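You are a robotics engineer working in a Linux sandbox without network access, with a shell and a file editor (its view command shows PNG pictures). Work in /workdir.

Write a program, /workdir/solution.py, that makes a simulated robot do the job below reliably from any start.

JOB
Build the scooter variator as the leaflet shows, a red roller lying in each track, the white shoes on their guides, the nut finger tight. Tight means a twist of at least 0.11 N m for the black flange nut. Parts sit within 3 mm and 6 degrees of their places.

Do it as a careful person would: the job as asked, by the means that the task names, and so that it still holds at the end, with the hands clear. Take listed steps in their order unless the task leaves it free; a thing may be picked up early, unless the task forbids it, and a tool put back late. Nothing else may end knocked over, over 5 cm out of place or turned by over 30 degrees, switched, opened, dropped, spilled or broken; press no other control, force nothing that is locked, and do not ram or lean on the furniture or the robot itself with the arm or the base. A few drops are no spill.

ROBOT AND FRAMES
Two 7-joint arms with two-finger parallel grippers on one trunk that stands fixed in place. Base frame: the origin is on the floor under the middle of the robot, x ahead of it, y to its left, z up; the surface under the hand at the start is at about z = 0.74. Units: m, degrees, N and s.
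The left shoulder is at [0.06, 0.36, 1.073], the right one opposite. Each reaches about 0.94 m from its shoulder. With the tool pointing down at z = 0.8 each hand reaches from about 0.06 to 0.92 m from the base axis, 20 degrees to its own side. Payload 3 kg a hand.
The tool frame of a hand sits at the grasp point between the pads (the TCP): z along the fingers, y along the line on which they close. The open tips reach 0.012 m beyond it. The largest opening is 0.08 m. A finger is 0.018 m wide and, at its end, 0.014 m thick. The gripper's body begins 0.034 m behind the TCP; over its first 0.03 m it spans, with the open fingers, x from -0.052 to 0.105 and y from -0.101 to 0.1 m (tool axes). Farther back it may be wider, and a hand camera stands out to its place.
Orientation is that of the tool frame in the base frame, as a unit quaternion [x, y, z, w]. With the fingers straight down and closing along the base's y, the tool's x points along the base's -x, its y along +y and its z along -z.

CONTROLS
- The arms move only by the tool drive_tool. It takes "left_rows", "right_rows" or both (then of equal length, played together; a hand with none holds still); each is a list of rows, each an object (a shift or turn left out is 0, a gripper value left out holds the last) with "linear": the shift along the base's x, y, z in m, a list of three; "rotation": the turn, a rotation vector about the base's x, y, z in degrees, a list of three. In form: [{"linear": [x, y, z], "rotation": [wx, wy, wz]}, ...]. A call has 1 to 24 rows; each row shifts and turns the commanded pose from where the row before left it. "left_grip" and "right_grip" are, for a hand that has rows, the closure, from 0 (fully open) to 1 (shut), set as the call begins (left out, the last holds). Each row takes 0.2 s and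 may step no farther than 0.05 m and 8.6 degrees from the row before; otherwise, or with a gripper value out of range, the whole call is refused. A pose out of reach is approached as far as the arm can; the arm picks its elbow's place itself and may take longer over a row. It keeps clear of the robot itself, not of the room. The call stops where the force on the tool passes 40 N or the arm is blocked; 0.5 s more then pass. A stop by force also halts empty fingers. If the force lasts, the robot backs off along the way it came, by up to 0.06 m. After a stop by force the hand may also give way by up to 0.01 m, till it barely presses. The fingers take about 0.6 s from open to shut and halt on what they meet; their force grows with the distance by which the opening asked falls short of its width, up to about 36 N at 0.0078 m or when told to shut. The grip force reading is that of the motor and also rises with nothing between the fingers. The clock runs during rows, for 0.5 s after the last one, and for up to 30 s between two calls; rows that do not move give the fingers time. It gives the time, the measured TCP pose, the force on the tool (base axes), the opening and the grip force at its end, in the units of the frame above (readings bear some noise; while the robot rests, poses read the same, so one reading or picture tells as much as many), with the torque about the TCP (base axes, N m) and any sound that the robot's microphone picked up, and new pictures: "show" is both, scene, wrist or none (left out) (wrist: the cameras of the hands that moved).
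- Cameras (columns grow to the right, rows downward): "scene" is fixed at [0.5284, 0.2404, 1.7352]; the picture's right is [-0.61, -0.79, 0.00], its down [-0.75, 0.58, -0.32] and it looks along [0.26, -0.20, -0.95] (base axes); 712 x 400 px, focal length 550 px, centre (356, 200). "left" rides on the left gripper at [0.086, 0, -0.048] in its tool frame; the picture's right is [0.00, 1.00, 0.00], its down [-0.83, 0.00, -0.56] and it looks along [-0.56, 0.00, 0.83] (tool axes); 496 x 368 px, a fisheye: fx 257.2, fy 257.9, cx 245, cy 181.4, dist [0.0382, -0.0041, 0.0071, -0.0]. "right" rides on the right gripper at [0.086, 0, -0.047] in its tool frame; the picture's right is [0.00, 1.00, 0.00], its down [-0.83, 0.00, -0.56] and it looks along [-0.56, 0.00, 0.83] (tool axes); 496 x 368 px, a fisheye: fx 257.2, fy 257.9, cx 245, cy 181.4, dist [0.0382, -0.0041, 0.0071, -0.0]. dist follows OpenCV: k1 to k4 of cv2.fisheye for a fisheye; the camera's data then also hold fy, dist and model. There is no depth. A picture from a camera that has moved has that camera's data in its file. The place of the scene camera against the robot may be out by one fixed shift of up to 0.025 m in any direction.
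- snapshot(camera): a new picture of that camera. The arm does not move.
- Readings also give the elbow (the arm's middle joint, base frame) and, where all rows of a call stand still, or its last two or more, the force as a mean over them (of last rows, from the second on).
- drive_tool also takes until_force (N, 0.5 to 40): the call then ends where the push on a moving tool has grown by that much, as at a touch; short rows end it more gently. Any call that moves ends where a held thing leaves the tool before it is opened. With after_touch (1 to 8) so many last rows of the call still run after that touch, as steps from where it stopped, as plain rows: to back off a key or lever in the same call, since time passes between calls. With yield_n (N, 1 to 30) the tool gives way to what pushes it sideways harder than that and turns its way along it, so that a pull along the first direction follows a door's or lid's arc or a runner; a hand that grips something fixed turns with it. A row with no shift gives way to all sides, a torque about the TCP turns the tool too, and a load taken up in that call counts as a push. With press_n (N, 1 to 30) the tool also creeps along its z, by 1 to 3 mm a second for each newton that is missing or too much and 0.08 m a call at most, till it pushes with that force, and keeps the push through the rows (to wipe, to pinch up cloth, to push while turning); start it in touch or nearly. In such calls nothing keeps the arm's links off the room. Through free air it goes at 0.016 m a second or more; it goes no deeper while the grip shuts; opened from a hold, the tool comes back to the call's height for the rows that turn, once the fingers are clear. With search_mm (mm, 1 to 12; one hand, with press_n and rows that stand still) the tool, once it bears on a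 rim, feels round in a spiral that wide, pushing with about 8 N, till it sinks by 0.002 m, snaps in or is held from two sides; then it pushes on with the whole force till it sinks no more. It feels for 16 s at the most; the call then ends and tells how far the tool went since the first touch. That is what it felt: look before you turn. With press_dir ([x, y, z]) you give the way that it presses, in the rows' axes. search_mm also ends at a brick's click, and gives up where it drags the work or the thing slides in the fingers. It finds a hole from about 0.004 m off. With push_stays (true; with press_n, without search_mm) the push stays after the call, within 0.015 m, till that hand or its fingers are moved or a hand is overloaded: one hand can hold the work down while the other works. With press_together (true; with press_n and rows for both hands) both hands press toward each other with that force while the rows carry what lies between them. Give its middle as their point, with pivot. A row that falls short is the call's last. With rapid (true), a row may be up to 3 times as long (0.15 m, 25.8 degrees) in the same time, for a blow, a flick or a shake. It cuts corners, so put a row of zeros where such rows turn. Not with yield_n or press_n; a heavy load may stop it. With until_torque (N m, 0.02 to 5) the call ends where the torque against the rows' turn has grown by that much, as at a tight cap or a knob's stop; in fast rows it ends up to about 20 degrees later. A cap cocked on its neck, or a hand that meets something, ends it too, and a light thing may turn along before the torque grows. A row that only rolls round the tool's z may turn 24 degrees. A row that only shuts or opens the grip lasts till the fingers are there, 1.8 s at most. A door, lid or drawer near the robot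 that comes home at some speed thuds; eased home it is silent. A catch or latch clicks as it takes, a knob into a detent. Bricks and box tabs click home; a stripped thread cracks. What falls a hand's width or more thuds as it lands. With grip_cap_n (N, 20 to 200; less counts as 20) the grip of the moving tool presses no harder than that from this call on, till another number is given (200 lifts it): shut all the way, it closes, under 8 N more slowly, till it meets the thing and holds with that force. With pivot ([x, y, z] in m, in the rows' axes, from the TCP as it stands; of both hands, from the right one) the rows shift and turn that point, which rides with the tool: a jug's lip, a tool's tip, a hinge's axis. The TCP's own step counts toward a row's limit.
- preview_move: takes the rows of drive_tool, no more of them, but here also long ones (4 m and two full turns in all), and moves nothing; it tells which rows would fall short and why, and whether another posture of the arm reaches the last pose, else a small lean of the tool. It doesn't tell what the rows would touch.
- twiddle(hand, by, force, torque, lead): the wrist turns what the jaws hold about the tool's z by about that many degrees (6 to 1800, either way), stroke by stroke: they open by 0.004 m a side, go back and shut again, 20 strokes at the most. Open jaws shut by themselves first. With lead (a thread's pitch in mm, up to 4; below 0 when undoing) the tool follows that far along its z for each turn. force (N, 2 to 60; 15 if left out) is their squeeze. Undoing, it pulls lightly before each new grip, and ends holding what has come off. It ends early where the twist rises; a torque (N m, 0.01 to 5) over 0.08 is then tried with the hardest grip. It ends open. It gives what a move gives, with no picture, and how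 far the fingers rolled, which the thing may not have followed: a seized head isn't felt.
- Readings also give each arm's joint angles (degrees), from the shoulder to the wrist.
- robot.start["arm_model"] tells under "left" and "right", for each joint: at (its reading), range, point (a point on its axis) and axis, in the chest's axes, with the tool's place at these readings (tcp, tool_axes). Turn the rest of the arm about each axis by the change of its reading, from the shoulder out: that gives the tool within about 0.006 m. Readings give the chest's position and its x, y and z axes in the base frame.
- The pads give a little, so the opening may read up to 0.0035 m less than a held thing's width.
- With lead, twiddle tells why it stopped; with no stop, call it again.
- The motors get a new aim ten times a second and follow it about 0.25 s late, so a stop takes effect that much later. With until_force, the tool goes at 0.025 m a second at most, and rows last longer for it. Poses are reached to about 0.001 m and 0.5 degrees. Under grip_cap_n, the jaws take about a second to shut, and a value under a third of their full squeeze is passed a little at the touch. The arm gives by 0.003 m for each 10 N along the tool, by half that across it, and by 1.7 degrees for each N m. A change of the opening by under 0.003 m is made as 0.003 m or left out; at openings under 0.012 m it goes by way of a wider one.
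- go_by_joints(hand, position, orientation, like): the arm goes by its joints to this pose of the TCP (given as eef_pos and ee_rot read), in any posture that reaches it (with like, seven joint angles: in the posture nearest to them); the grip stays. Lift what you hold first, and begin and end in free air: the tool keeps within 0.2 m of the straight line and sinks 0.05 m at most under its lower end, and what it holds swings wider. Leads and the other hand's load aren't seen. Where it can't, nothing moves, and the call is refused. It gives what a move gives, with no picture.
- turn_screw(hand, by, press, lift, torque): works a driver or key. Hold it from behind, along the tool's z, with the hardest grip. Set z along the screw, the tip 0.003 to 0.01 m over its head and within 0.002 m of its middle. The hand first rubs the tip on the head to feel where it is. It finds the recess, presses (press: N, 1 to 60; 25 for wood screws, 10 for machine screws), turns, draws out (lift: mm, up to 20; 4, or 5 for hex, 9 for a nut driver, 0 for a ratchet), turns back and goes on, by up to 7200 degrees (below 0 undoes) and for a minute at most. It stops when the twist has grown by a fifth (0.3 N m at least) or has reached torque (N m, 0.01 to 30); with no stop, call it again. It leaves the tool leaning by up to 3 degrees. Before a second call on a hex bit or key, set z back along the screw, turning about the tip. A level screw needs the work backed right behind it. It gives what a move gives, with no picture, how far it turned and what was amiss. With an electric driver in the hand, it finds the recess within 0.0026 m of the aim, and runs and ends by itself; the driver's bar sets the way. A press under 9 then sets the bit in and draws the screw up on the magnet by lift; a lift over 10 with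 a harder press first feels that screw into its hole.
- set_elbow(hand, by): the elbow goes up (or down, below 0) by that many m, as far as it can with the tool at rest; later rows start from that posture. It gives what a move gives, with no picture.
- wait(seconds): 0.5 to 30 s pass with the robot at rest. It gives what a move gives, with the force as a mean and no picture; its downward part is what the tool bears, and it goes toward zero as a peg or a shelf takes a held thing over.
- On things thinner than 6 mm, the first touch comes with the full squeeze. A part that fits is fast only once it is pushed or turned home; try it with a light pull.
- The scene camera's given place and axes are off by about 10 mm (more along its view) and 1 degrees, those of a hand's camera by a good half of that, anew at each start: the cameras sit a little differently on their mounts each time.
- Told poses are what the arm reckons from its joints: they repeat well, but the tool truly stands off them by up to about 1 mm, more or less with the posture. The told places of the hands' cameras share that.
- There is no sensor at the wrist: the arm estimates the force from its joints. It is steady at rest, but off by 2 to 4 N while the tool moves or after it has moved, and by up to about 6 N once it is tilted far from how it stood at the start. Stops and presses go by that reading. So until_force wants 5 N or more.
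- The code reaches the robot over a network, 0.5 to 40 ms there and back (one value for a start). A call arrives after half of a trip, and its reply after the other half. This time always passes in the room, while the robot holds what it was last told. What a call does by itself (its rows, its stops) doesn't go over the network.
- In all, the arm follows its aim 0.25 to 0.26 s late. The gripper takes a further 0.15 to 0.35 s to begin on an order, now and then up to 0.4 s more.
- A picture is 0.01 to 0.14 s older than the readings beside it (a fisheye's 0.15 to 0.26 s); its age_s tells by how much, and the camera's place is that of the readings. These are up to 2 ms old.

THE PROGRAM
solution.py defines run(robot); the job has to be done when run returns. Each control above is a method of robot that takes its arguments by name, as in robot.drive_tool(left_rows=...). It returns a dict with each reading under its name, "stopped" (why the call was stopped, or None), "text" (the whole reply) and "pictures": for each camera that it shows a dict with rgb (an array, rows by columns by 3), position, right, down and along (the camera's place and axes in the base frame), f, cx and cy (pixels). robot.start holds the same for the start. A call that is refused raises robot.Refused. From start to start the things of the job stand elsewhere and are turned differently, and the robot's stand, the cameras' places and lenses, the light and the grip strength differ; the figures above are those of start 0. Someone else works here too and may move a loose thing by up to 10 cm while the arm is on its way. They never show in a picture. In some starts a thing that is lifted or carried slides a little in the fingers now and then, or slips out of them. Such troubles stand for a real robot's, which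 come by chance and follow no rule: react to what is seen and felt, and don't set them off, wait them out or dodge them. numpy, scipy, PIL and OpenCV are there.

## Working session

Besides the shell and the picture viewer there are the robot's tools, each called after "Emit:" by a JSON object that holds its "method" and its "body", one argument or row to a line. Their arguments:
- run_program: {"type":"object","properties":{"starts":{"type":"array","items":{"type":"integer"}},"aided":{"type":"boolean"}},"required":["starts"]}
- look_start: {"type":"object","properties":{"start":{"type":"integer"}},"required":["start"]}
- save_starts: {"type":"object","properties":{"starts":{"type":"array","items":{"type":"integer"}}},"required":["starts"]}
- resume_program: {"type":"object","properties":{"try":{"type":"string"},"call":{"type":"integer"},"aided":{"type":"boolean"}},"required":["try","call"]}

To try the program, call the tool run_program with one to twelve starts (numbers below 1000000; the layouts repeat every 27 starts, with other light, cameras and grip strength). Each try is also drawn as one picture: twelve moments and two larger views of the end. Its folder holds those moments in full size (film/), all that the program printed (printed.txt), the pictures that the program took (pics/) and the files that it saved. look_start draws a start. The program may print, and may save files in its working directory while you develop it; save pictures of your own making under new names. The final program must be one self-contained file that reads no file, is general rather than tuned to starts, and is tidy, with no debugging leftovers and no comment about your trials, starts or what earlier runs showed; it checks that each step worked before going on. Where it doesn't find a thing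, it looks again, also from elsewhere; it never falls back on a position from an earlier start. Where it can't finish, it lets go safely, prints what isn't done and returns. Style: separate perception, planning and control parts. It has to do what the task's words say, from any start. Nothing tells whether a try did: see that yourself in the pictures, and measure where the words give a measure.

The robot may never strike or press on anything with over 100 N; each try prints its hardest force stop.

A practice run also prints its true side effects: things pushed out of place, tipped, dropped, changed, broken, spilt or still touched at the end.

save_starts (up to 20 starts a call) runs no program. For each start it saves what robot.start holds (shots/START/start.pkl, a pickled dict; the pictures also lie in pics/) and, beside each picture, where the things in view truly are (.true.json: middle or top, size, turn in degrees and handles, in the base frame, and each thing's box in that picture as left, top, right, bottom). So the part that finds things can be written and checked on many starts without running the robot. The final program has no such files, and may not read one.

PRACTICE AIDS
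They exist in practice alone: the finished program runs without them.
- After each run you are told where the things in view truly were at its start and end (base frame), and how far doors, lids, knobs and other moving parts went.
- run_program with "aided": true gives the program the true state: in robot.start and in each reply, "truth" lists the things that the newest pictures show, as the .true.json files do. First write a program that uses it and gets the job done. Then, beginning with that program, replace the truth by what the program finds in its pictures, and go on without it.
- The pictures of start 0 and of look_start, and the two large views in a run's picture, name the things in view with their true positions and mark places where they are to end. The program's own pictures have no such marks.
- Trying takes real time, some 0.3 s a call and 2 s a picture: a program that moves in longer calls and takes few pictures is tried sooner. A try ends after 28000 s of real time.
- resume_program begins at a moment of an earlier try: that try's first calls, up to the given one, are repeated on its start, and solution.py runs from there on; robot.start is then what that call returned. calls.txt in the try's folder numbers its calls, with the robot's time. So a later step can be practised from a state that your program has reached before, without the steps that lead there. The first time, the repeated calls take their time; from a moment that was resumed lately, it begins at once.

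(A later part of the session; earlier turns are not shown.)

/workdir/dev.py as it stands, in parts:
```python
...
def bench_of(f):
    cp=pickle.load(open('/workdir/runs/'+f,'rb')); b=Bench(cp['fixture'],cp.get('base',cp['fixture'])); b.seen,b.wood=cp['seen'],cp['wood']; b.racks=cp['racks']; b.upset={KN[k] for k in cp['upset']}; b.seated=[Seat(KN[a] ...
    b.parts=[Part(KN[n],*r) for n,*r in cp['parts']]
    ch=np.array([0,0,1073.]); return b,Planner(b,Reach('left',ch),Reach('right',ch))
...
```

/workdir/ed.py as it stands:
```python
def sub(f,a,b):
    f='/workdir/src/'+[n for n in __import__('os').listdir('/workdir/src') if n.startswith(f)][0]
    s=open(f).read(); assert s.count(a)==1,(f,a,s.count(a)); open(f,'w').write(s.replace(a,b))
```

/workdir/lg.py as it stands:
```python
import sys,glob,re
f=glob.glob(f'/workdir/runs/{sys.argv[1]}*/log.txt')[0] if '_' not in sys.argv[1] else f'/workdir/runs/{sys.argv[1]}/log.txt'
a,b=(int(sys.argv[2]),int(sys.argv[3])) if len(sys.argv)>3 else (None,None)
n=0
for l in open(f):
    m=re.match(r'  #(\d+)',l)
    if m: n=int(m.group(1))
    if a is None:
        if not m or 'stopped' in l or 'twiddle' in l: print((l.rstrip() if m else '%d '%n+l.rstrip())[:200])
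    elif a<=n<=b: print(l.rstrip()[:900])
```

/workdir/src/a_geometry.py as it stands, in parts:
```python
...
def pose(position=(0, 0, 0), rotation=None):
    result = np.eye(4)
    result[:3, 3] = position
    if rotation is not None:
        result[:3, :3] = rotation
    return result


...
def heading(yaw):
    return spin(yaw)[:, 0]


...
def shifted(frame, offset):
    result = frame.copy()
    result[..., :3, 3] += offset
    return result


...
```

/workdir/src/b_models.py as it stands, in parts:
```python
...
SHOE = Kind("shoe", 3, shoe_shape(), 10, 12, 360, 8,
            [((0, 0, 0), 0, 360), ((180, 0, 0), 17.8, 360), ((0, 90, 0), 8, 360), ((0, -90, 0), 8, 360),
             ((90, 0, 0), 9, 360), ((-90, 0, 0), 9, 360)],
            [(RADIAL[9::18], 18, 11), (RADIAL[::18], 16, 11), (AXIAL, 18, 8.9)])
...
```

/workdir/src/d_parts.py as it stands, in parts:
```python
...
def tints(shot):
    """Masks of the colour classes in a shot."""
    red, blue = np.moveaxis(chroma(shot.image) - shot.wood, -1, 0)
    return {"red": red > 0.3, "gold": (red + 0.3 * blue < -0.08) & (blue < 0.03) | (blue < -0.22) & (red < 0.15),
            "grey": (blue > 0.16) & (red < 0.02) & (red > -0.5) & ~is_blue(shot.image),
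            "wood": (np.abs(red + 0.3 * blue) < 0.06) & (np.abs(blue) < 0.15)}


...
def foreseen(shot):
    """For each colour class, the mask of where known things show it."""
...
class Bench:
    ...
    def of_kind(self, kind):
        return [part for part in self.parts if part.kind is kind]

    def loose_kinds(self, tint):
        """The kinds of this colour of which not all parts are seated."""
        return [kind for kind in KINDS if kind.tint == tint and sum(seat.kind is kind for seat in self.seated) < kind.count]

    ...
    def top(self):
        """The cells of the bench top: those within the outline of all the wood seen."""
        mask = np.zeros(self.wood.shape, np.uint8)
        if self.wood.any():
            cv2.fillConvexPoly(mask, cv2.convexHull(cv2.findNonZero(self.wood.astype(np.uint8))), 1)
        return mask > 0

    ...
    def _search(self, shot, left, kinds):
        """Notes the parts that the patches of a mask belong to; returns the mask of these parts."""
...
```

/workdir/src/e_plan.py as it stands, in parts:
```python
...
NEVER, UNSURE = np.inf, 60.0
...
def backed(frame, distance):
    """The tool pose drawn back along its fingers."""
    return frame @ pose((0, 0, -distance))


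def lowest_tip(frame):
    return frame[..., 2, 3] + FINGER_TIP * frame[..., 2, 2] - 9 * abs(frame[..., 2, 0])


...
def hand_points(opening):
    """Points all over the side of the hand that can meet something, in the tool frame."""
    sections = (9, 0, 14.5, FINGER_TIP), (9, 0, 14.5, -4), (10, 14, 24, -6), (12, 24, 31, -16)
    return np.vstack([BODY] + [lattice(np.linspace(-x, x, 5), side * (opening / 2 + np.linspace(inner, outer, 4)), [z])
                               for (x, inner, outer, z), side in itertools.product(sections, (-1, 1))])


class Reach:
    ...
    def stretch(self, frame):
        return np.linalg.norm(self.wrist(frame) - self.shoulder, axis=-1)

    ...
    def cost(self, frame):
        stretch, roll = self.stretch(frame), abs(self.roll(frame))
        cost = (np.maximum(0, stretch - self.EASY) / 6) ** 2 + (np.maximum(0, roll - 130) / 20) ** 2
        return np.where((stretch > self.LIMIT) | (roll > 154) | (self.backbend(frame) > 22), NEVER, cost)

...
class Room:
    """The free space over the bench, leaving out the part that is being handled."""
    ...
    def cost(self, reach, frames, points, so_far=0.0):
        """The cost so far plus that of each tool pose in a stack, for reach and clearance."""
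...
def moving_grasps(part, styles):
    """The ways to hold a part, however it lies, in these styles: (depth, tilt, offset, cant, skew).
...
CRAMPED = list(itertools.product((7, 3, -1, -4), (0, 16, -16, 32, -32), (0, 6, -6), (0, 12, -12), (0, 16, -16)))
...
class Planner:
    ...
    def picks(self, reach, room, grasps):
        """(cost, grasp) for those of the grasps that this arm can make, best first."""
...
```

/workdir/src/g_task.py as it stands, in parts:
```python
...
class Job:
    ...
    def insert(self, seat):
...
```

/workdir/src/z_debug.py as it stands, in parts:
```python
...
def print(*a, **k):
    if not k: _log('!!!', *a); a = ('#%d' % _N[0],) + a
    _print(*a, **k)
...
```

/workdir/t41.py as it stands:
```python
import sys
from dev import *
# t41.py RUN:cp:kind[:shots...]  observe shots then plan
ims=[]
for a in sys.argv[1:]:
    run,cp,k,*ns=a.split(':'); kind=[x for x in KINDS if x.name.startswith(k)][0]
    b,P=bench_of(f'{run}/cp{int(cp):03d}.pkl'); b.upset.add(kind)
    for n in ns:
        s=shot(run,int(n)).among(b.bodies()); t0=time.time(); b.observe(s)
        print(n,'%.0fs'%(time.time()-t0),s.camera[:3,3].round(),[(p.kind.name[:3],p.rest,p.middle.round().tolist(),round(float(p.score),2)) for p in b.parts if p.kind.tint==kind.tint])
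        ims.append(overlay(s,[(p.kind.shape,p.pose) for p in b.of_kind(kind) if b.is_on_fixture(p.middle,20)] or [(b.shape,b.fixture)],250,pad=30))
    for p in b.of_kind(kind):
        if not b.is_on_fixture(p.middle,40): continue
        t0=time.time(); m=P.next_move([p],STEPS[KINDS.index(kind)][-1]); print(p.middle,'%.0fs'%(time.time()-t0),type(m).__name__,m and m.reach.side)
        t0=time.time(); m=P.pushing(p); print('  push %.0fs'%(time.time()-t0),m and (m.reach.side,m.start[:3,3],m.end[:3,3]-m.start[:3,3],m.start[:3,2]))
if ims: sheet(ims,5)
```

View /workdir/tmp/a.png

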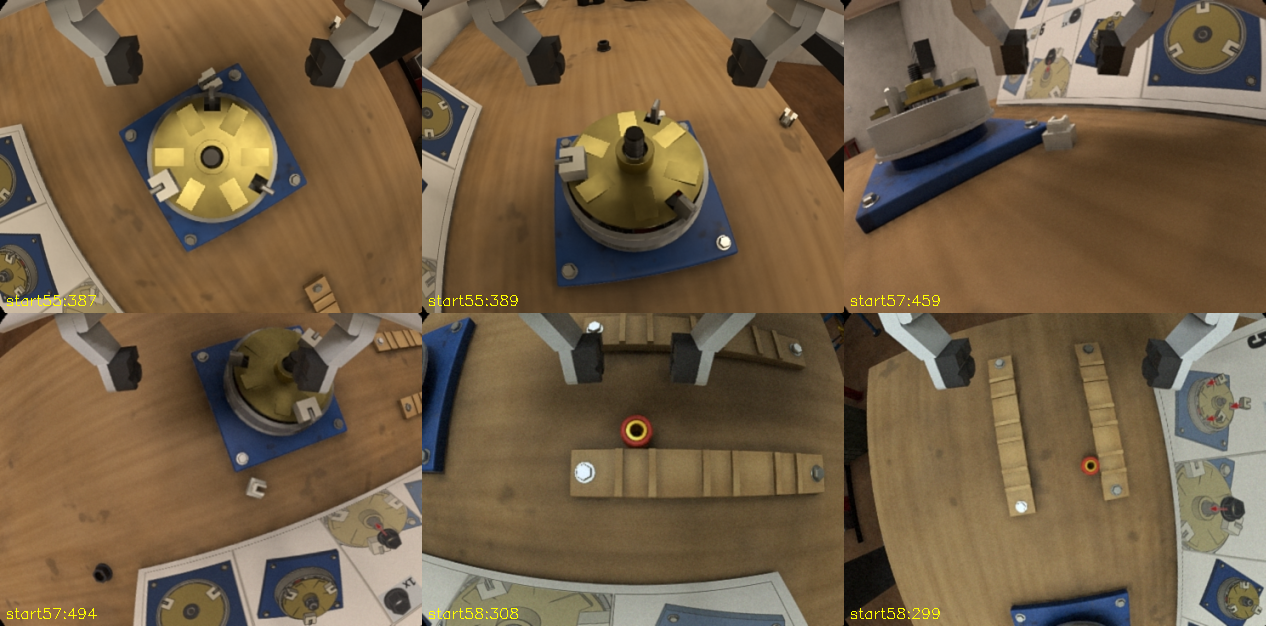

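```bash
cd /workdir && cat > /tmp/e.py <<'E'
import sys; sys.path.insert(0,'/workdir')
from ed import sub
sub('d','''            kinds = self.loose_kinds(tint)
            grounds = ("none", "wood", "blue") if self.upset.intersection(kinds) else ("none", "wood")
            left = tints(shot)[tint] & ~hidden & np.any([foreseen(shot)[ground] for ground in grounds], 0)
            hidden |= self._search(shot, left, kinds)
''','''            kinds, left = self.loose_kinds(tint), tints(shot)[tint] & (foreseen(shot)["none"] | foreseen(shot)["wood"])
            if self.upset.intersection(kinds):
                left |= opened(tints(shot)[tint] & (left | foreseen(shot)["blue"]), 6)
            hidden |= self._search(shot, left & ~hidden, kinds)
''')
sub('d','''def changes(shot, before''','''def opened(mask, width):
    """The mask without what is narrower than this."""
    return cv2.morphologyEx(mask.astype(np.uint8), cv2.MORPH_OPEN, np.ones((width, width))) > 0


def changes(shot, before''')
sub('d','''    mask = cv2.morphologyEx((beyond > 0.12).astype(np.uint8), cv2.MORPH_CLOSE, np.ones((5, 5)))
    return cv2.morphologyEx(mask, cv2.MORPH_OPEN, np.ones((4, 4))) > 0
''','''    return opened(~opened(beyond <= 0.12, 5), 4)
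''')
sub('d','''cv2.connectedComponentsWithStats(
        cv2.morphologyEx(mask.astype(np.uint8), cv2.MORPH_OPEN, np.ones((2, 2))))''','''cv2.connectedComponentsWithStats(opened(mask, 2).astype(np.uint8))''')
sub('d','''        foreign = (self.seen & self.top() & ~self.wood & ~explained).astype(np.uint8)
        foreign = cv2.morphologyEx(foreign, cv2.MORPH_OPEN, np.ones((11, 11)))
''','''        foreign = opened(self.seen & self.top() & ~self.wood & ~explained, 11)
''')
sub('d','''cv2.connectedComponentsWithStats(
            cv2.morphologyEx(bare.astype(np.uint8), cv2.MORPH_OPEN, np.ones((6, 6))))''','''cv2.connectedComponentsWithStats(opened(bare, 6).astype(np.uint8))''')
sub('e','''        costs = self.cost(reach, frames, hand_points(opening), so_far)
        left = costs < NEVER
''','''        costs = self.cost(reach, frames, hand_points(opening))
        left = costs < NEVER
''')
sub('e','''self.cost(reach, backed(frames[left], back), hand_points(opening), so_far))
        return costs''','''self.cost(reach, backed(frames[left], back), hand_points(opening)))
        return so_far + costs''')
sub('e','''                    costs += np.where(room.cost(reach, shifted(starts, share * (length + 5) * heading(yaw)),
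                                                hand_points(0), costs) < NEVER, 0, NEVER)
''','''                    passed = shifted(starts, share * (length + 5) * heading(yaw))
                    costs[room.cost(reach, passed, hand_points(0), costs) == NEVER] = NEVER
''')
E
python /tmp/e.py; python t41.py 040_start55:433:sho:449:454:460:469 040_start57:446:sho 040_start57:501:sho 2>&1 | tail -14
```

```text
449 2s [ 647.  -58. 1000.] [('nut', 0, [792.0, -206.0, 746.0], 0.77), ('sho', 4, [750.0, -3.0, 759.0], 0.66)]
454 0s [ 647.   58. 1000.] [('nut', 0, [792.0, -206.0, 746.0], 0.77), ('sho', 4, [750.0, -3.0, 759.0], 0.66)]
460 4s [ 874.  -56. 1000.] [('nut', 0, [792.0, -206.0, 746.0], 0.77), ('sho', 4, [750.0, -3.0, 759.0], 0.66)]
469 6s [ 874.   66. 1000.] [('nut', 0, [792.0, -206.0, 746.0], 0.77), ('sho', 4, [750.0, -3.0, 759.0], 0.66), ('sho', 0, [812.0, 5.0, 760.0], 0.46)]
[750.13  -2.73 759.48] 4s Ferry right
  push 0s ('left', array([683.86,  98.96, 767.23]), array([ 42.5 , -73.61,   0.  ]), array([ 0.71,  0.41, -0.57]))
[811.91   5.4  760.47] 5s Ferry right
  push 0s None
[846.64 -26.46 747.86] 2s Ferry right
  push 0s None
[877.21   4.85 750.18] 1s NoneType None
  push 0s None
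```

```bash
cd /workdir && python lg.py 040_start57 459 462 | cut -c1-150; python lg.py 040_start57 487 490 | cut -c1-150; python lg.py 040_start58 | grep -B3 "missed" | cut -c1-140; cat > t42.py <<'E'
from dev import *
b,P=bench_of('040_start57/cp446.pkl'); p=[p for p in b.of_kind(SHOE)][0]; room=Room(b,p); print(p.pose)
for c,g in P.picks(P.helper,room,moving_grasps(p,CRAMPED))[:8]: print('%.1f'%c,g.width,g.tilt,g.offset,g.cant,g.skew,'tip %.1f'%(lowest_tip(g.pose)-b.level),'stretch %.0f'%P.helper.stretch(g.pose),g.pose[:3,2],g.pose[:3,1])
E
python t42.py
```

```text
  #459 r 1 show=wrist | 835.8 -57.0 799.8 F 0.4 0.4 -1.8 w34.0
 seen shoe 1 846.8 -26.6 747.7 0.60 true -0.8 -0.4 1.3 yaw 33
  #460 r 2 | 839.2 -47.0 784.7 F 1.2 0.1 -1.6 w34.0
  #461 r 6 til_force=8 | 845.0 -34.6 765.7 F -0.3 -1.5 -1.3 w34.0
  #462 r 4 ight_grip=1.0 | 845.5 -35.5 769.2 F 0.0 -1.7 3.5 w0.0
!!! Setback: the fingers missed the shoe.
=== recover shoe 0 call 462 clock 1035.2
  #487 r 1 show=wrist | 835.1 -56.5 799.8 F 1.3 -1.2 -1.5 w34.3
 seen shoe 1 848.1 -22.4 747.8 0.61 true -1.1 0.4 1.2 yaw 36
  #488 r 2 | 841.6 -43.5 785.2 F 0.5 -1.3 -1.2 w34.3
  #489 r 6 til_force=8 | 846.9 -31.5 765.1 F -0.1 0.0 -0.7 w34.3
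  #490 r 4 ight_grip=1.0 | 846.9 -31.6 765.0 F -0.5 -1.2 0.2 w0.0
!!! Setback: the fingers missed the shoe.
=== recover shoe 0 call 490 clock 1120.3
481 === fit shoe 0 call 481 clock 978.8
481 pick right shoe 4 739.4 -83.1 749.3 w16 yaw 98 tilt -32 cant -12 skew 16 off -6 stretch 686
492  seen shoe 4 738.5 -84.2 748.7 0.61 true 0.5 0.2 0.3 yaw -2
495 !!! Setback: the fingers missed the shoe.
--
520  seen shoe 2 712.1 -76.9 748.3 0.70 true 1.9 -1.1 -0.3 yaw -36
520 pick right shoe 4 733.1 -71.2 749.3 w16 yaw 103 tilt -32 cant -12 skew 16 off -6 stretch 693
531  seen shoe 4 733.8 -72.7 749.1 0.59 true 0.2 1.7 -0.1 yaw -1
534 !!! Setback: the fingers missed the shoe.
[[  0.84   0.54   0.   846.64]
 [  0.54  -0.84   0.   -26.46]
 [  0.    -0.    -1.   757.86]
 [  0.     0.     0.     1.  ]]
15.1 18 -32 -6 -12 16 tip 10.6 stretch 708 [ 0.22  0.52 -0.83] [-0.74  0.64  0.21]
```

```bash
cd /workdir; ls; wc -l src/*.py; cat build.py
```

```text
__pycache__
build.py
cfg.txt
crop.py
dev.py
devlib.py
dr.py
ed.py
edge.py
fitfix.py
fitparts.py
geo.py
hook1.py
hook2.py
hook3.py
hook4.py
hook5.py
hook6.py
hook7.py
lg.py
mont.py
pics
pm.py
runs
sh2.py
shots
show.py
solution.py
src
src_v1
src_v2
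src_v3
src_v4
src_v5
src_v6
src_v7
start0
t1.py
t10.py
t11.py
t12.py
t13.py
t14.py
t15.py
t16.py
t17.py
t18.py
t19.py
t2.py
t20.py
t21.py
t22.py
t23.py
t24.py
t25.py
t26.py
t27.py
t28.py
t29.py
t3.py
t30.py
t31.py
t32.py
t33.py
t34.py
t35.py
t36.py
t37.py
t38.py
t39.py
t4.py
t40.py
t41.py
t42.py
t5.py
t6.py
t7.py
t8.py
t9.py
tmp
   170 src/a_geometry.py
   227 src/b_models.py
   292 src/c_vision.py
   497 src/d_parts.py
   488 src/e_plan.py
   149 src/f_control.py
   478 src/g_task.py
   113 src/z_debug.py
  2414 total
import glob,sys
s=''.join(open(f).read() for f in sorted(glob.glob('/workdir/src/[a-g]_*.py')))
if len(sys.argv)>1:
    open('/workdir/cfg.txt','w').write(sys.argv[1]); s+=open('/workdir/src/z_debug.py').read()
compile(s,'solution.py','exec'); open('/workdir/solution.py','w').write(s); print(len(s.splitlines()),'lines')
```

```bash
cd /workdir; cat src/e_plan.py
```

```text
# ======================================================================================
# Planning: reach, clearance, grasps and ways
# ======================================================================================

DOWN = np.diag([-1.0, 1.0, -1.0])
NEVER, UNSURE = np.inf, 60.0
LEAST_TILT, MOST_TILT, CAMERA_SLANT = -34, 52, 34


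def tool(position, yaw, tilt=0, toward=0):
    """A tool pose: fingers down, turned by yaw, then tilted so that they point toward a heading."""
    return pose(position, turn(-tilt * heading(toward + 90)) @ spin(yaw) @ DOWN)


def backed(frame, distance):
    """The tool pose drawn back along its fingers."""
    return frame @ pose((0, 0, -distance))


def lowest_tip(frame):
    return frame[..., 2, 3] + FINGER_TIP * frame[..., 2, 2] - 9 * abs(frame[..., 2, 0])


def body_points():
    """Points on the palm, the box behind it, the camera on its mast and the wrist's housing."""
    across, narrow = np.linspace(-105, 105, 17), (-20, -7, 7, 20)
    return np.vstack([lattice((-23, -8, 8, 23), across, [-34]), lattice((-30, 30), across, [-60]),
                      lattice((-34, 34), across, [-95]), lattice((-52, -40), narrow, [-44]), lattice([-54], narrow, (-65, -88))]
                     + [lattice([x], narrow, [z]) for x, z in ((45, -76), (60, -68), (76, -57), (86, -52), (95, -47), (106, -62))]
                     + [62 * heading(yaw) + z * UP for yaw in range(0, 360, 30) for z in (-108, -160)])


BODY = body_points()


@functools.lru_cache(maxsize=None)
def hand_points(opening):
    """Points all over the side of the hand that can meet something, in the tool frame."""
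    sections = (9, 0, 14.5, FINGER_TIP), (9, 0, 14.5, -4), (10, 14, 24, -6), (12, 24, 31, -16)
    return np.vstack([BODY] + [lattice(np.linspace(-x, x, 5), side * (opening / 2 + np.linspace(inner, outer, 4)), [z])
                               for (x, inner, outer, z), side in itertools.product(sections, (-1, 1))])


class Reach:
    """What one arm can reach, and the way its tool takes between two poses. Takes stacks of poses too."""

    UPPER_ARM, FOREARM, KINK, WRIST, OFFSET = 326.6, 392.8, 12.1, 207.0, 88.0
    EASY, LIMIT = 696.0, 711.0

    def __init__(self, side, chest):
        self.side = side
        sign = 1 if side == "left" else -1
        self.shoulder = chest + (60, 360 * sign, 0)
        self.mid_roll = -45 * sign

    def wrist(self, frame):
        axis = frame[..., :3, 2]
        back = frame[..., :3, 3] - self.WRIST * axis
        inward = np.cross(axis, np.cross(self.shoulder - back, axis))
        return back + self.OFFSET * inward / np.linalg.norm(inward, axis=-1, keepdims=True)

    def stretch(self, frame):
        return np.linalg.norm(self.wrist(frame) - self.shoulder, axis=-1)

    def backbend(self, frame):
        """How far the hand is bent up against the forearm, with the elbow up."""
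        out, stretch = self.wrist(frame) - self.shoulder, self.stretch(frame)
        level = np.linalg.norm(out[..., :2], axis=-1)
        corner = (stretch ** 2 + self.FOREARM ** 2 - self.UPPER_ARM ** 2) / (2 * stretch * self.FOREARM)
        droop = np.arccos(np.clip(corner, -1, 1)) + np.radians(self.KINK) - np.arctan2(out[..., 2], level)
        ahead = (frame[..., :2, 2] * out[..., :2]).sum(-1) / level
        return np.degrees(np.arcsin(np.clip(ahead * np.sin(droop) + frame[..., 2, 2] * np.cos(droop), -1, 1)))

    def roll(self, frame):
        """The tool's yaw, lean aside, from the middle of the wrist's range."""
        x, z = frame[..., :3, 0], frame[..., :3, 2]
        level = x[..., :2] + x[..., 2:] * z[..., :2] / (1.001 - z[..., 2:])
        return wrap(bearing(-level) - bearing(frame[..., :3, 3] - self.shoulder) - self.mid_roll)

    def yaw(self, frame):
        """The tool's yaw as the wrist would wind to it."""
        return bearing(frame[..., :3, 3] - self.shoulder) + self.mid_roll + self.roll(frame)

    def cost(self, frame):
        stretch, roll = self.stretch(frame), abs(self.roll(frame))
        cost = (np.maximum(0, stretch - self.EASY) / 6) ** 2 + (np.maximum(0, roll - 130) / 20) ** 2
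        return np.where((stretch > self.LIMIT) | (roll > 154) | (self.backbend(frame) > 22), NEVER, cost)

    def way(self, start, end, stride=35, swing=8):
        """Poses from start (left out) to end, a row apart."""
        lean_a, lean_b = (turn_vector(turn_onto(-UP, frame[:3, 2])) for frame in (start, end))
        yaw_a, yaw_b, shift = self.yaw(start), self.yaw(end), end[:3, 3] - start[:3, 3]
        count = int(max(np.linalg.norm(shift) / stride, (abs(yaw_b - yaw_a) + np.linalg.norm(lean_b - lean_a)) / swing)) + 1
        return [pose(start[:3, 3] + shift * t, turn(lean_a + (lean_b - lean_a) * t) @ spin(yaw_a + (yaw_b - yaw_a) * t) @ DOWN)
                for t in np.arange(1, count) / count] + [end]


class Room:
    """The free space over the bench, leaving out the part that is being handled."""

    def __init__(self, bench, without=None):
        self.bench = bench
        known, unknown = bench.heights(without)
        self.maps = bench.level + np.array([np.maximum(bench.spread(known, a), bench.spread(unknown, b))
                                            for a, b in ((0, 0), (7, 0), (7, 8), (14, 8))])
        self.tight, self.wide = self.maps[0], bench.spread(self.maps[0], 48)

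    def headroom(self, frame, points, loose=False, allowance=0):
        """The least height of the hand's points over what lies under them, or near them if loose, with an
        allowance over the bare bench. The points on the hand's body are far apart, and each stands for a patch."""
        layer, points = (points[:, 2] < -30) + 2 * loose, apply(frame, points)
        under = self.maps[(layer, *self.bench.cell(points))]
        return np.min(points[..., 2] - under + allowance * (under < self.bench.level + 1), -1)

    def cost(self, reach, frames, points, so_far=0.0):
        """The cost so far plus that of each tool pose in a stack, for reach and clearance."""
        wrist = reach.wrist(frames)
        costs = np.where(wrist[:, 2] - 65 > self.wide[self.bench.cell(wrist)], so_far + reach.cost(frames), NEVER)
        left = costs < NEVER
        costs[left] += np.where(self.headroom(frames[left], points) < 1.5, NEVER, 0)
        left = costs < NEVER
        costs[left] += 0.2 * np.clip(6 - self.headroom(frames[left], points, True), 0, 10)
        return costs

    def entry_cost(self, reach, frames, opening, so_far=0.0):
        """The same for open fingers that come up to each pose along their length, and shut there."""
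        costs = self.cost(reach, frames, hand_points(opening))
        left = costs < NEVER
        costs[left] += np.where(self.headroom(frames[left], hand_points(max(0, opening - 13))) < 1.5, NEVER, 0)
        for back in (12, 24, 60):
            left = costs < NEVER
            costs[left] = np.maximum(costs[left], self.cost(reach, backed(frames[left], back), hand_points(opening)))
        return so_far + costs

    @staticmethod
    def eased(way, levels, plateau):
        """A stack of poses raised or lowered to these levels, with ramps between them."""
        levels[[0, -1]] = np.maximum(levels[[0, -1]], way[[0, -1], 2, 3])
        apart = np.abs(np.subtract.outer(np.arange(len(way)), np.arange(len(way))))
        return shifted(way, np.outer((levels - 16 * np.maximum(apart - plateau, 0)).max(1) - way[:, 2, 3], UP))

    def route(self, reach, start, end, points):
        """Poses for an empty hand to pass from start to end, clear of everything."""
        way = np.array([start] + reach.way(start, end, 12, 5))
        levels = np.maximum(way[:, 2, 3] + 14 - self.headroom(way, points, True), min(start[2, 3], end[2, 3]))
        way = self.eased(way, levels, 3)
        return [*way[:-1:3], way[-1], end]

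    def carriage(self, reach, start, end, points, load):
        """The same with a load in hand. Of the ways tried it is the one on which a fall would do least harm:
        low, over bare wood with no edge to send it rolling, and away from the bench's front and back."""
        found, uneven = [], (self.maps[2] > self.bench.level + 1) | ~self.bench.top()
        for via, share in itertools.product([start] + [shifted(start, 55 * heading(yaw)) for yaw in range(0, 360, 30)], (0.5, 1)):
            stops = start, via, pose(via[:3, 3] + share * (end[:3, 3] - via[:3, 3]), end[:3, :3]), end
            way = np.array([start] + [frame for a, b in zip(stops, stops[1:]) if not np.allclose(a, b)
                                      for frame in reach.way(a, b, 16, 7)])
            way = self.eased(way, way[:, 2, 3] + 12 - self.headroom(way, np.vstack([points, load]), True, 7), 1)
            passing = apply(way, load)
            harm = (passing[..., 2].min(1) - self.bench.level + 30 * uneven[self.bench.cell(passing)].any(1)
                    + abs(way[:, 0, 3] - self.bench.fixture[0, 3]) / 4)
            found.append((np.sum(5 + harm + np.minimum(20 * reach.cost(way), 2000)), way))
        return [*min(found, key=lambda item: item[0])[1], end]


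class Grasp:
    """A way to hold a part: the fingers close along a direction, on either side of a point.

    tips is the height of the finger tips over that point, offset the distance by which the point
    sits toward the camera, and tilt the turn that lifts the camera. cant lifts one finger and skew
    turns both about the vertical; the part gives way to these two as the fingers shut."""

    def __init__(self, part, closing, width, point, tips, tilt=0, offset=0, cant=0, skew=0):
        self.kind, self.part_pose, self.width = part.kind, part.pose, width
        self.tilt, self.offset, self.cant, self.skew = tilt, offset, cant, skew
        self.opening = width + 12 + round(abs(skew) / 4)
        self.awkwardness = abs(tilt) / 12 + abs(cant) / 4 + abs(skew) / 6 + 15 * abs(closing[2]) + max(0, tips) / 2
        across = np.cross(UP, closing) / np.hypot(*closing[:2])
        square = pose(rotation=np.c_[across, closing, np.cross(across, closing)] @ turn((0, tilt, 0)))
        square[:3, 3] = point - apply(square, (offset, 0, 5))
        square[2, 3] += point[2] + tips - lowest_tip(square)
        self.held = invert(square) @ part.pose
        self.pose = pose(point, spin(skew) @ turn(cant * across)) @ pose(-point) @ square

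    def is_square(self):
        """Whether nothing wider than meant comes between the fingers."""
        x, y, z = apply(self.held, self.kind.shape.points).T
        return not np.any((abs(x) < 9) & (z < FINGER_TIP) & (abs(y) > self.width / 2 + 1))

    def aim_at(self, part):
        """Follows the part to where it has been found to lie."""
        off = invert(part.pose) @ self.part_pose
        part_pose = part.pose @ self.kind.equal(bearing(off[:3, 0]), off[2, 2] < 0)
        self.pose, self.part_pose = part_pose @ invert(self.part_pose) @ self.pose, part_pose


def fitting_grasps(part):
    """The ways to hold a part, lying the usual way, that leave its lower portion free to go in."""
    directions, width, _ = part.kind.pinches[0]
    tips = {SLEEVE: 9, ROLLER: -2.5, PLATE: 2.5, SHOE: 0.5, NUT: -2}[part.kind]
    if part.kind is ROLLER:
        styles = [(0, offset, cant) for offset in (-4.5, 4.5) for cant in (0, 3, -3, 6, -6, 9, -9)]
    else:
        styles = [(tilt,) for tilt in ((0,) if part.kind is NUT else (0, 6, -6, 12, -12, 18, -18))]
    return [Grasp(part, part.pose[:3, :3] @ direction, width, part.middle, tips, *style)
            for direction in directions for style in styles]


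def moving_grasps(part, styles):
    """The ways to hold a part, however it lies, in these styles: (depth, tilt, offset, cant, skew).
    The finger tips go down by depth from its middle; on a round side they have to pass that."""
    if part.kind is PLATE and part.rest == LEANING:
        found = fitting_grasps(Part(PLATE, np.eye(4)))
        for grasp in found:
            grasp.aim_at(part)
        return found
    found, heights = [], part.points[:, 2]
    for directions, width, height in part.kind.pinches:
        point, is_round = apply(part.pose, height * UP), len(directions) > 6
        for closing, (depth, *style) in itertools.product(np.array(directions) @ part.pose[:3, :3].T, styles):
            tips = max(-depth, heights.min() + 2.8 + (width / 2 + 21) * abs(closing[2]) - point[2])
            if abs(closing[2]) < 0.55 and tips < (-2 if is_round else heights.max() - 4 - point[2]):
                if not (is_round and any(style[3:])):
                    found.append(Grasp(part, closing, width, point, tips, *style))
    return [grasp for grasp in found if grasp.is_square()]


CARRYING = list(itertools.product([7], (0, 10, -10, 20, -20, 28, 36, 44), [0], [0], (0, 10, -10, 20, -20)))
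CRAMPED = list(itertools.product((7, 3, -1, -4), (0, 16, -16, 32, -32), (0, 6, -6), (0, 12, -12), (0, 16, -16)))
TURNING = [(7, MOST_TILT, offset) for offset in (0, 4, 8)]


def releases(kind, held):
    """(cost, rest, tool pose) for each way to let go of a held part so that it comes to lie at the origin.
    Where there is no sure way, it is the least unsure one."""
    ways = []
    for rest, (frame, _) in enumerate(kind.rests):
        up, back = frame[2, :3], -held[2, :3]
        like = held @ kind.equal(bearing(back) - bearing(up), up[2] * back[2] < -1e-3)
        up = like[:3, :3] @ up
        tilt = np.clip(bearing((-up[2], up[0])), LEAST_TILT, MOST_TILT)
        cant = np.clip(np.degrees(up[1]), -4, 4)
        hand_up = turn((0, -tilt, 0)) @ turn((cant, 0, 0)) @ -UP
        lean = angle_between(up, hand_up)
        hand = pose(rotation=frame[:3, :3] @ like[:3, :3].T @ turn_onto(hand_up, up))
        hand[:3, 3] = apply(frame, kind.middle) - apply(hand @ like, kind.middle)
        hand[2, 3] -= apply(hand @ like, kind.shape.points)[:, 2].min()
        drop = max(0, 2 - apply(hand, hand_points(30))[:, 2].min())
        sure = lean < (kind.basin if rest == 0 else min(kind.basin, 12)) and drop < kind.basin / 3
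        ways.append(((4 * lean + 6 * drop) / kind.basin + UNSURE * (not sure), rest, shifted(hand, drop * UP)))
    return [way for way in ways if way[0] < UNSURE] or [min(ways, key=lambda way: way[0])]


class Seat:
    """A part's place in the variator, in the pulley's frame.

    narrows are the heights over the seat at which the part has to be lined up with something, floor
    the lowest level to which the finger tips may go. The part is lowered toward the height depth,
    and is in if it comes within slack of that. equals are the turns of the part, in its own frame,
    that leave it just as well seated."""

    TRACK_FINGERS = 23.0

    def __init__(self, kind, yaw=0):
        self.kind, self.yaw = kind, yaw
        position, rotation, self.narrows, self.floor, self.depth, self.slack = {
            SLEEVE: ((0, 0, 33), (0, 0, 0), (SHAFT_TOP - 12,), 47.0, -2.5, 6.0),
            ROLLER: ((26.0, 0, 38.0), (90, 0, 0), (20.0,), 46.3, 0.0, 1.3),
            PLATE: ((0, 0, 54), (0, 0, 0), (SHAFT_TOP - 54, GUIDE_TOP - 55), 0.0, -2.5, 5.5),
            SHOE: ((40.1, 0, 50.3), (0, 0, 0), (GUIDE_TOP - 50.3,), 0.0, -3.5, 6.0),
            NUT: ((0, 0, 68.3), (0, 0, 0), (SHAFT_TOP - 68.3,), 0.0, 6.7, 4.5)}[kind]
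        self.pose = pose(rotation=spin(yaw)) @ pose(position, turn(rotation))
        self.entry = self.narrows[0]
        self.equals = np.array([kind.equal(angle, flipped) for flipped in (False, True)[:1 + (kind is ROLLER)]
                                for angle in range(0, 360, kind.period or (3 if kind is ROLLER else 15))])

    def twist(self, frame):
        """How far a part at this pose is turned against the guides."""
        return wrap(bearing(frame[:3, 0]) - self.yaw, self.kind.period) if self.kind in (PLATE, SHOE) else 0

    def holds(self, frame):
        """Whether a part at this pose sits right."""
        off = invert(self.pose) @ frame
        return (np.linalg.norm(apply(off, self.kind.middle) - self.kind.middle) < 2.5
                and angle_between(off[:3, 2], UP) < 5 and abs(self.twist(frame)) < 5.9)

    def tool_pose(self, fixture, equal, held, height=0):
        """The tool pose that holds the part at a height over the seat, as far as the fingers may go down.
        Over a track, the fingers keep between the shaft and the guides."""
        frame = pose(height * UP) @ self.pose @ equal @ invert(held)
        frame[..., 2, 3] += np.maximum(0, self.floor - lowest_tip(frame))
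        if self.kind is ROLLER:
            radius = (frame[..., :3, 3] + 9 * frame[..., :3, 2]) @ heading(self.yaw)
            frame = shifted(frame, np.multiply.outer(self.TRACK_FINGERS - radius, heading(self.yaw)))
        return fixture @ frame

    def cost(self, fixture, frames, held):
        """How ill each tool pose in a stack suits this seat."""
        local = invert(fixture @ pose(rotation=spin(self.yaw))) @ frames
        tilt, inward = np.degrees(np.arccos(np.clip(-local[:, 2, 2], -1, 1))), local[:, 0, 0] < 0
        if self.kind is ROLLER:
            radius = (local @ held)[:, 0, 3]
            return np.where((tilt < 10) & (radius > 25.7) & (radius < 33), tilt / 5 + 0.5 * inward, NEVER)
        if self.kind is SHOE:
            return 3.0 * inward
        askew = (tilt > 2) | (np.hypot(local[:, 0, 3], local[:, 1, 3]) > 2)
        return np.where(askew & (self.kind is NUT), NEVER, 0.5 * (1 + frames[:, 0, 0]))


Fit = collections.namedtuple("Fit", "reach part grasp")
Ferry = collections.namedtuple("Ferry", "reach part grasp release landed")
Push = collections.namedtuple("Push", "reach part start end")


def pushers(part, yaw):
    """A stack of tool poses with the shut fingers just behind a part, to push it toward a heading."""
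    leans = [(0, 0)] + list(itertools.product((15, 30, 45, 55), range(0, 360, 30)))
    frames = np.array([tool((0, 0, 0), yaw + quarter, *lean) for quarter in range(0, 360, 90) for lean in leans])
    frames[:, :3, 3] = part.middle - apply(frames, [(0, 0, FINGER_TIP - 4)])[:, 0]
    points, (bottom, top) = hand_points(0), np.percentile(part.points[:, 2], (0, 100))
    frames[:, 2, 3] += bottom + 2.5 - apply(frames, points[len(BODY):])[..., 2].min(1)
    points = apply(frames, points)
    front = np.where(points[..., 2] < top + 2, points @ heading(yaw), -np.inf).max(1)
    return shifted(frames, np.outer((part.points @ heading(yaw)).min() - 5 - front, heading(yaw)))


class Planner:
    """Chooses viewpoints, grasps, and places to set a part down within the fitting hand's reach.
    letdowns holds the part's place and the tool pose for each try that has come to nothing."""

    def __init__(self, bench, fitter, helper):
        self.bench, self.fitter, self.helper = bench, fitter, helper
        self.letdowns = []

    def tries(self, part):
        return sum(gap(place, part.middle) < 15 for place, _ in self.letdowns)

    def doubts(self, frames):
        """The cost of each tool pose in a stack for being like one that came to nothing."""
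        offs = [invert(frame) @ frames for _, frame in self.letdowns]
        return sum(6 * (np.linalg.norm(off[:, :3, 3], axis=1) < 12) * (np.trace(off, axis1=1, axis2=2) > 3.9) for off in offs)

    def viewpoint(self, reach, here, mount, target, distance, slant=0, taken=()):
        """(cost, tool pose) from which the camera looks down on a target at about this slant,
        and from another side than in the shots already taken."""
        yaws, extras = np.array(list(itertools.product(range(0, 360, 20), (-12, 0, 12, 24)))).T
        frames = np.array([pose(rotation=spin(yaw) @ DOWN @ turn((0, CAMERA_SLANT - slant - extra, 0)))
                           for yaw, extra in zip(yaws, extras)])
        frames[:, :3, 3] = target - apply(frames @ mount, [(0, 0, distance)])[:, 0]
        frames[:, 2, 3] += np.maximum(0, 16 - Room(self.bench).headroom(frames, hand_points(80), True))
        costs = (reach.cost(frames) + abs(extras) / 8 + abs(reach.yaw(frames) - reach.yaw(here)) / 200
                 + np.linalg.norm(frames[:, :3, 3] - here[:3, 3], axis=1) / 400)
        if gap(target, self.bench.fixture[:3, 3]) > 50:
            around = target + lattice((-8, 8), (-8, 8), [0])
            costs += [30 * self.bench.hides(around, eye).mean() for eye in (frames @ mount)[:, :3, 3]]
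        for shot in taken:
            costs += 20 * np.maximum(0, (frames @ mount)[:, :3, 2] @ shot.camera[:3, 2] - 0.55)
        return costs.min(), frames[costs.argmin()]

    def picks(self, reach, room, grasps):
        """(cost, grasp) for those of the grasps that this arm can make, best first."""
        found = []
        for opening in {grasp.opening for grasp in grasps}:
            alike = [grasp for grasp in grasps if grasp.opening == opening]
            frames = np.array([grasp.pose for grasp in alike])
            costs = room.entry_cost(reach, frames, opening, self.doubts(frames))
            found += [(cost + grasp.awkwardness, grasp) for cost, grasp in zip(costs, alike) if cost < NEVER]
        return sorted(found, key=lambda item: item[0])

    def seating(self, room, seat, held):
        """(cost, equal): the best of the seat's equal turns for a part held this way."""
        frames = seat.tool_pose(self.bench.fixture, seat.equals, held)
        costs = room.cost(self.fitter, frames, BODY, seat.cost(self.bench.fixture, frames, held))
        return costs.min(), seat.equals[costs.argmin()]

    def fitting(self, part, seat):
        """(cost, grasp) with which the fitting hand can take the part straight to its seat."""
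        room, best = Room(self.bench, part), (NEVER, None)
        for cost, grasp in self.picks(self.fitter, room, fitting_grasps(part) if part.rest == 0 else []):
            if cost < best[0]:
                cost += self.seating(room, seat, grasp.held)[0]
            if cost < best[0]:
                best = cost, grasp
        return best

    def margins(self, room, part):
        """Per cell, how much bare wood would be left round a part that lay there."""
        bare = (self.bench.wood | self.bench.under(part)) & (room.tight < self.bench.level + 1)
        return cv2.distanceTransform(bare.astype(np.uint8), cv2.DIST_L2, 5) * self.bench.STEP - part.kind.radius

    def spots(self, room, part):
        """A stack of poses on free places within the fitting hand's reach, and their costs."""
        bench, margin = self.bench, self.margins(room, part)
        found = [(gap(place, part.middle) / 80 + max(0, 45 - free) / 20, pose(place, spin(yaw)))
                 for place, free in zip(bench.cells[::8, ::8].reshape(-1, 3), margin[::8, ::8].ravel())
                 if free > 14 and self.fitter.stretch(tool(place + 15 * UP, 0)) < Reach.EASY for yaw in range(0, 360, 30)]
        return np.reshape([spot for _, spot in found], (-1, 4, 4)), np.array([cost for cost, _ in found])

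    def prospects(self, room, seat, rest, spots):
        """For each spot, the cost of the next step with a part that lies there this way:
        fitting it, or else turning it over."""
        kind = seat.kind
        part = Part(kind, kind.rests[rest][0], rest)
        if rest == 0:
            steps = [(grasp.awkwardness + self.seating(room, seat, grasp.held)[0], self.fitter, grasp)
                     for grasp in fitting_grasps(part)]
        else:
            steps = [(grasp.awkwardness + cost, reach, grasp) for grasp in moving_grasps(part, TURNING)
                     for cost, after, _ in releases(kind, grasp.held)
                     if cost < UNSURE and kind.quarter_turns(after) < kind.quarter_turns(rest)
                     for reach in (self.fitter, self.helper)]
        costs = [room.entry_cost(reach, spots @ grasp.pose, grasp.opening + 4, cost)
                 for cost, reach, grasp in sorted(steps, key=lambda step: round(step[0], 2))[:10]]
        return np.min(costs + [np.full(len(spots), NEVER)], 0)

    def landing(self, room, part, seat, holds):
        """The ferry by the best of these holds (cost, reach, grasp, held): the tool pose at which
        to let go, and how the part will then lie; or None."""
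        kind, best, prospects = part.kind, (NEVER, None), {}
        spots, spot_costs = self.spots(room, part)
        ways = [(cost + extra + 20 * kind.quarter_turns(rest), reach, grasp, held, rest, frame)
                for cost, reach, grasp, held in holds for extra, rest, frame in releases(kind, held)]
        for cost, reach, grasp, held, rest, frame in sorted(ways, key=lambda way: way[0]):
            if cost + 1.5 > best[0] or len(spots) == 0:
                break
            if rest not in prospects:
                prospects[rest] = spot_costs + self.prospects(room, seat, rest, spots)
            frames = spots @ frame
            costs = cost + prospects[rest] + abs(reach.yaw(frames) - reach.yaw(part.pose @ invert(held))) / 120
            costs = room.cost(reach, frames, hand_points(grasp.opening), np.where(costs < best[0], costs, NEVER))
            if costs.min() < best[0]:
                k = costs.argmin()
                best = costs[k], Ferry(reach, part, grasp, frames[k], Part(kind, spots[k] @ kind.rests[rest][0], rest))
        return best[1]

    def ferrying(self, part, seat, styles):
        """The ferry for a part that can't be fitted as it lies, or None."""
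        room, grasps, holds = Room(self.bench, part), moving_grasps(part, styles), {}
        for reach in (self.helper, self.fitter):
            for cost, grasp in self.picks(reach, room, grasps):
                outcome = tuple(rest for _, rest, _ in releases(part.kind, grasp.held)) if grasp.tilt == MOST_TILT else ()
                holds.setdefault((reach.side, grasp.tilt, grasp.offset, grasp.width, outcome), (cost, reach, grasp, grasp.held))
        return self.landing(room, part, seat, holds.values())

    def pushing(self, part):
        """The push that slides a hemmed-in part on the bench or the base farthest into the open, or None."""
        bench, room, bottom = self.bench, Room(self.bench, part), part.points[:, 2].min()
        margin, best = self.margins(room, part), (NEVER, None)

        def plight(place):
            away = min(np.linalg.norm(place - reach.shoulder) for reach in (self.fitter, self.helper))
            return max(0, 35 - margin[bench.cell(place)]) / 4 + max(0, away - 850) / 6

        for yaw, length in itertools.product(range(0, 360, 15), (25, 50, 80)) if bottom < bench.level + BASE_TOP + 3 else ():
            shift = length * heading(yaw)
            cost = plight(part.middle + shift) + length / 40
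            passing = part.points + np.linspace(shift / 4, shift, 8)[:, None]
            if cost > min(best[0], plight(part.middle) - 1) or np.mean(room.tight[bench.cell(passing)] > bottom + 3) > 0.01:
                continue
            starts = pushers(part, yaw)
            for reach in (self.helper, self.fitter):
                costs = room.entry_cost(reach, starts, 0, cost + 3 * (1 + starts[:, 2, 2]) + self.doubts(starts))
                for share in (0.25, 0.5, 0.75, 1):
                    passed = shifted(starts, share * (length + 5) * heading(yaw))
                    costs[room.cost(reach, passed, hand_points(0), costs) == NEVER] = NEVER
                if costs.min() < best[0]:
                    start = starts[costs.argmin()]
                    best = costs.min(), Push(reach, part, start, shifted(start, (length + 5) * heading(yaw)))
        return best[1]

    def next_move(self, parts, seat):
        """The move for the part that is best taken next, or None."""
        def rank(option):
            cost, _, part = option
            in_the_way = gap(part.middle, self.bench.fixture[:3, 3]) < 60
            return not in_the_way, self.tries(part), part.score < SURE_MATCH, cost, part.rest != 0, -part.score

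        for _, grasp, part in sorted([(*self.fitting(part, seat), part) for part in parts], key=rank):
            move = (self.tries(part) == 2 and self.pushing(part) or grasp and Fit(self.fitter, part, grasp)
                    or self.ferrying(part, seat, CARRYING + (TURNING if part.rest != 0 else []))
                    or self.tries(part) < 2 and self.pushing(part) or self.ferrying(part, seat, CRAMPED))
            if move:
                return move
        return None

    def turning(self, part):
        """The upright grasp on a part on the shaft that leaves the wrist most room to turn it."""
        return min(fitting_grasps(part), key=lambda grasp: (abs(grasp.tilt), abs(self.fitter.roll(grasp.pose) - 30)))
```

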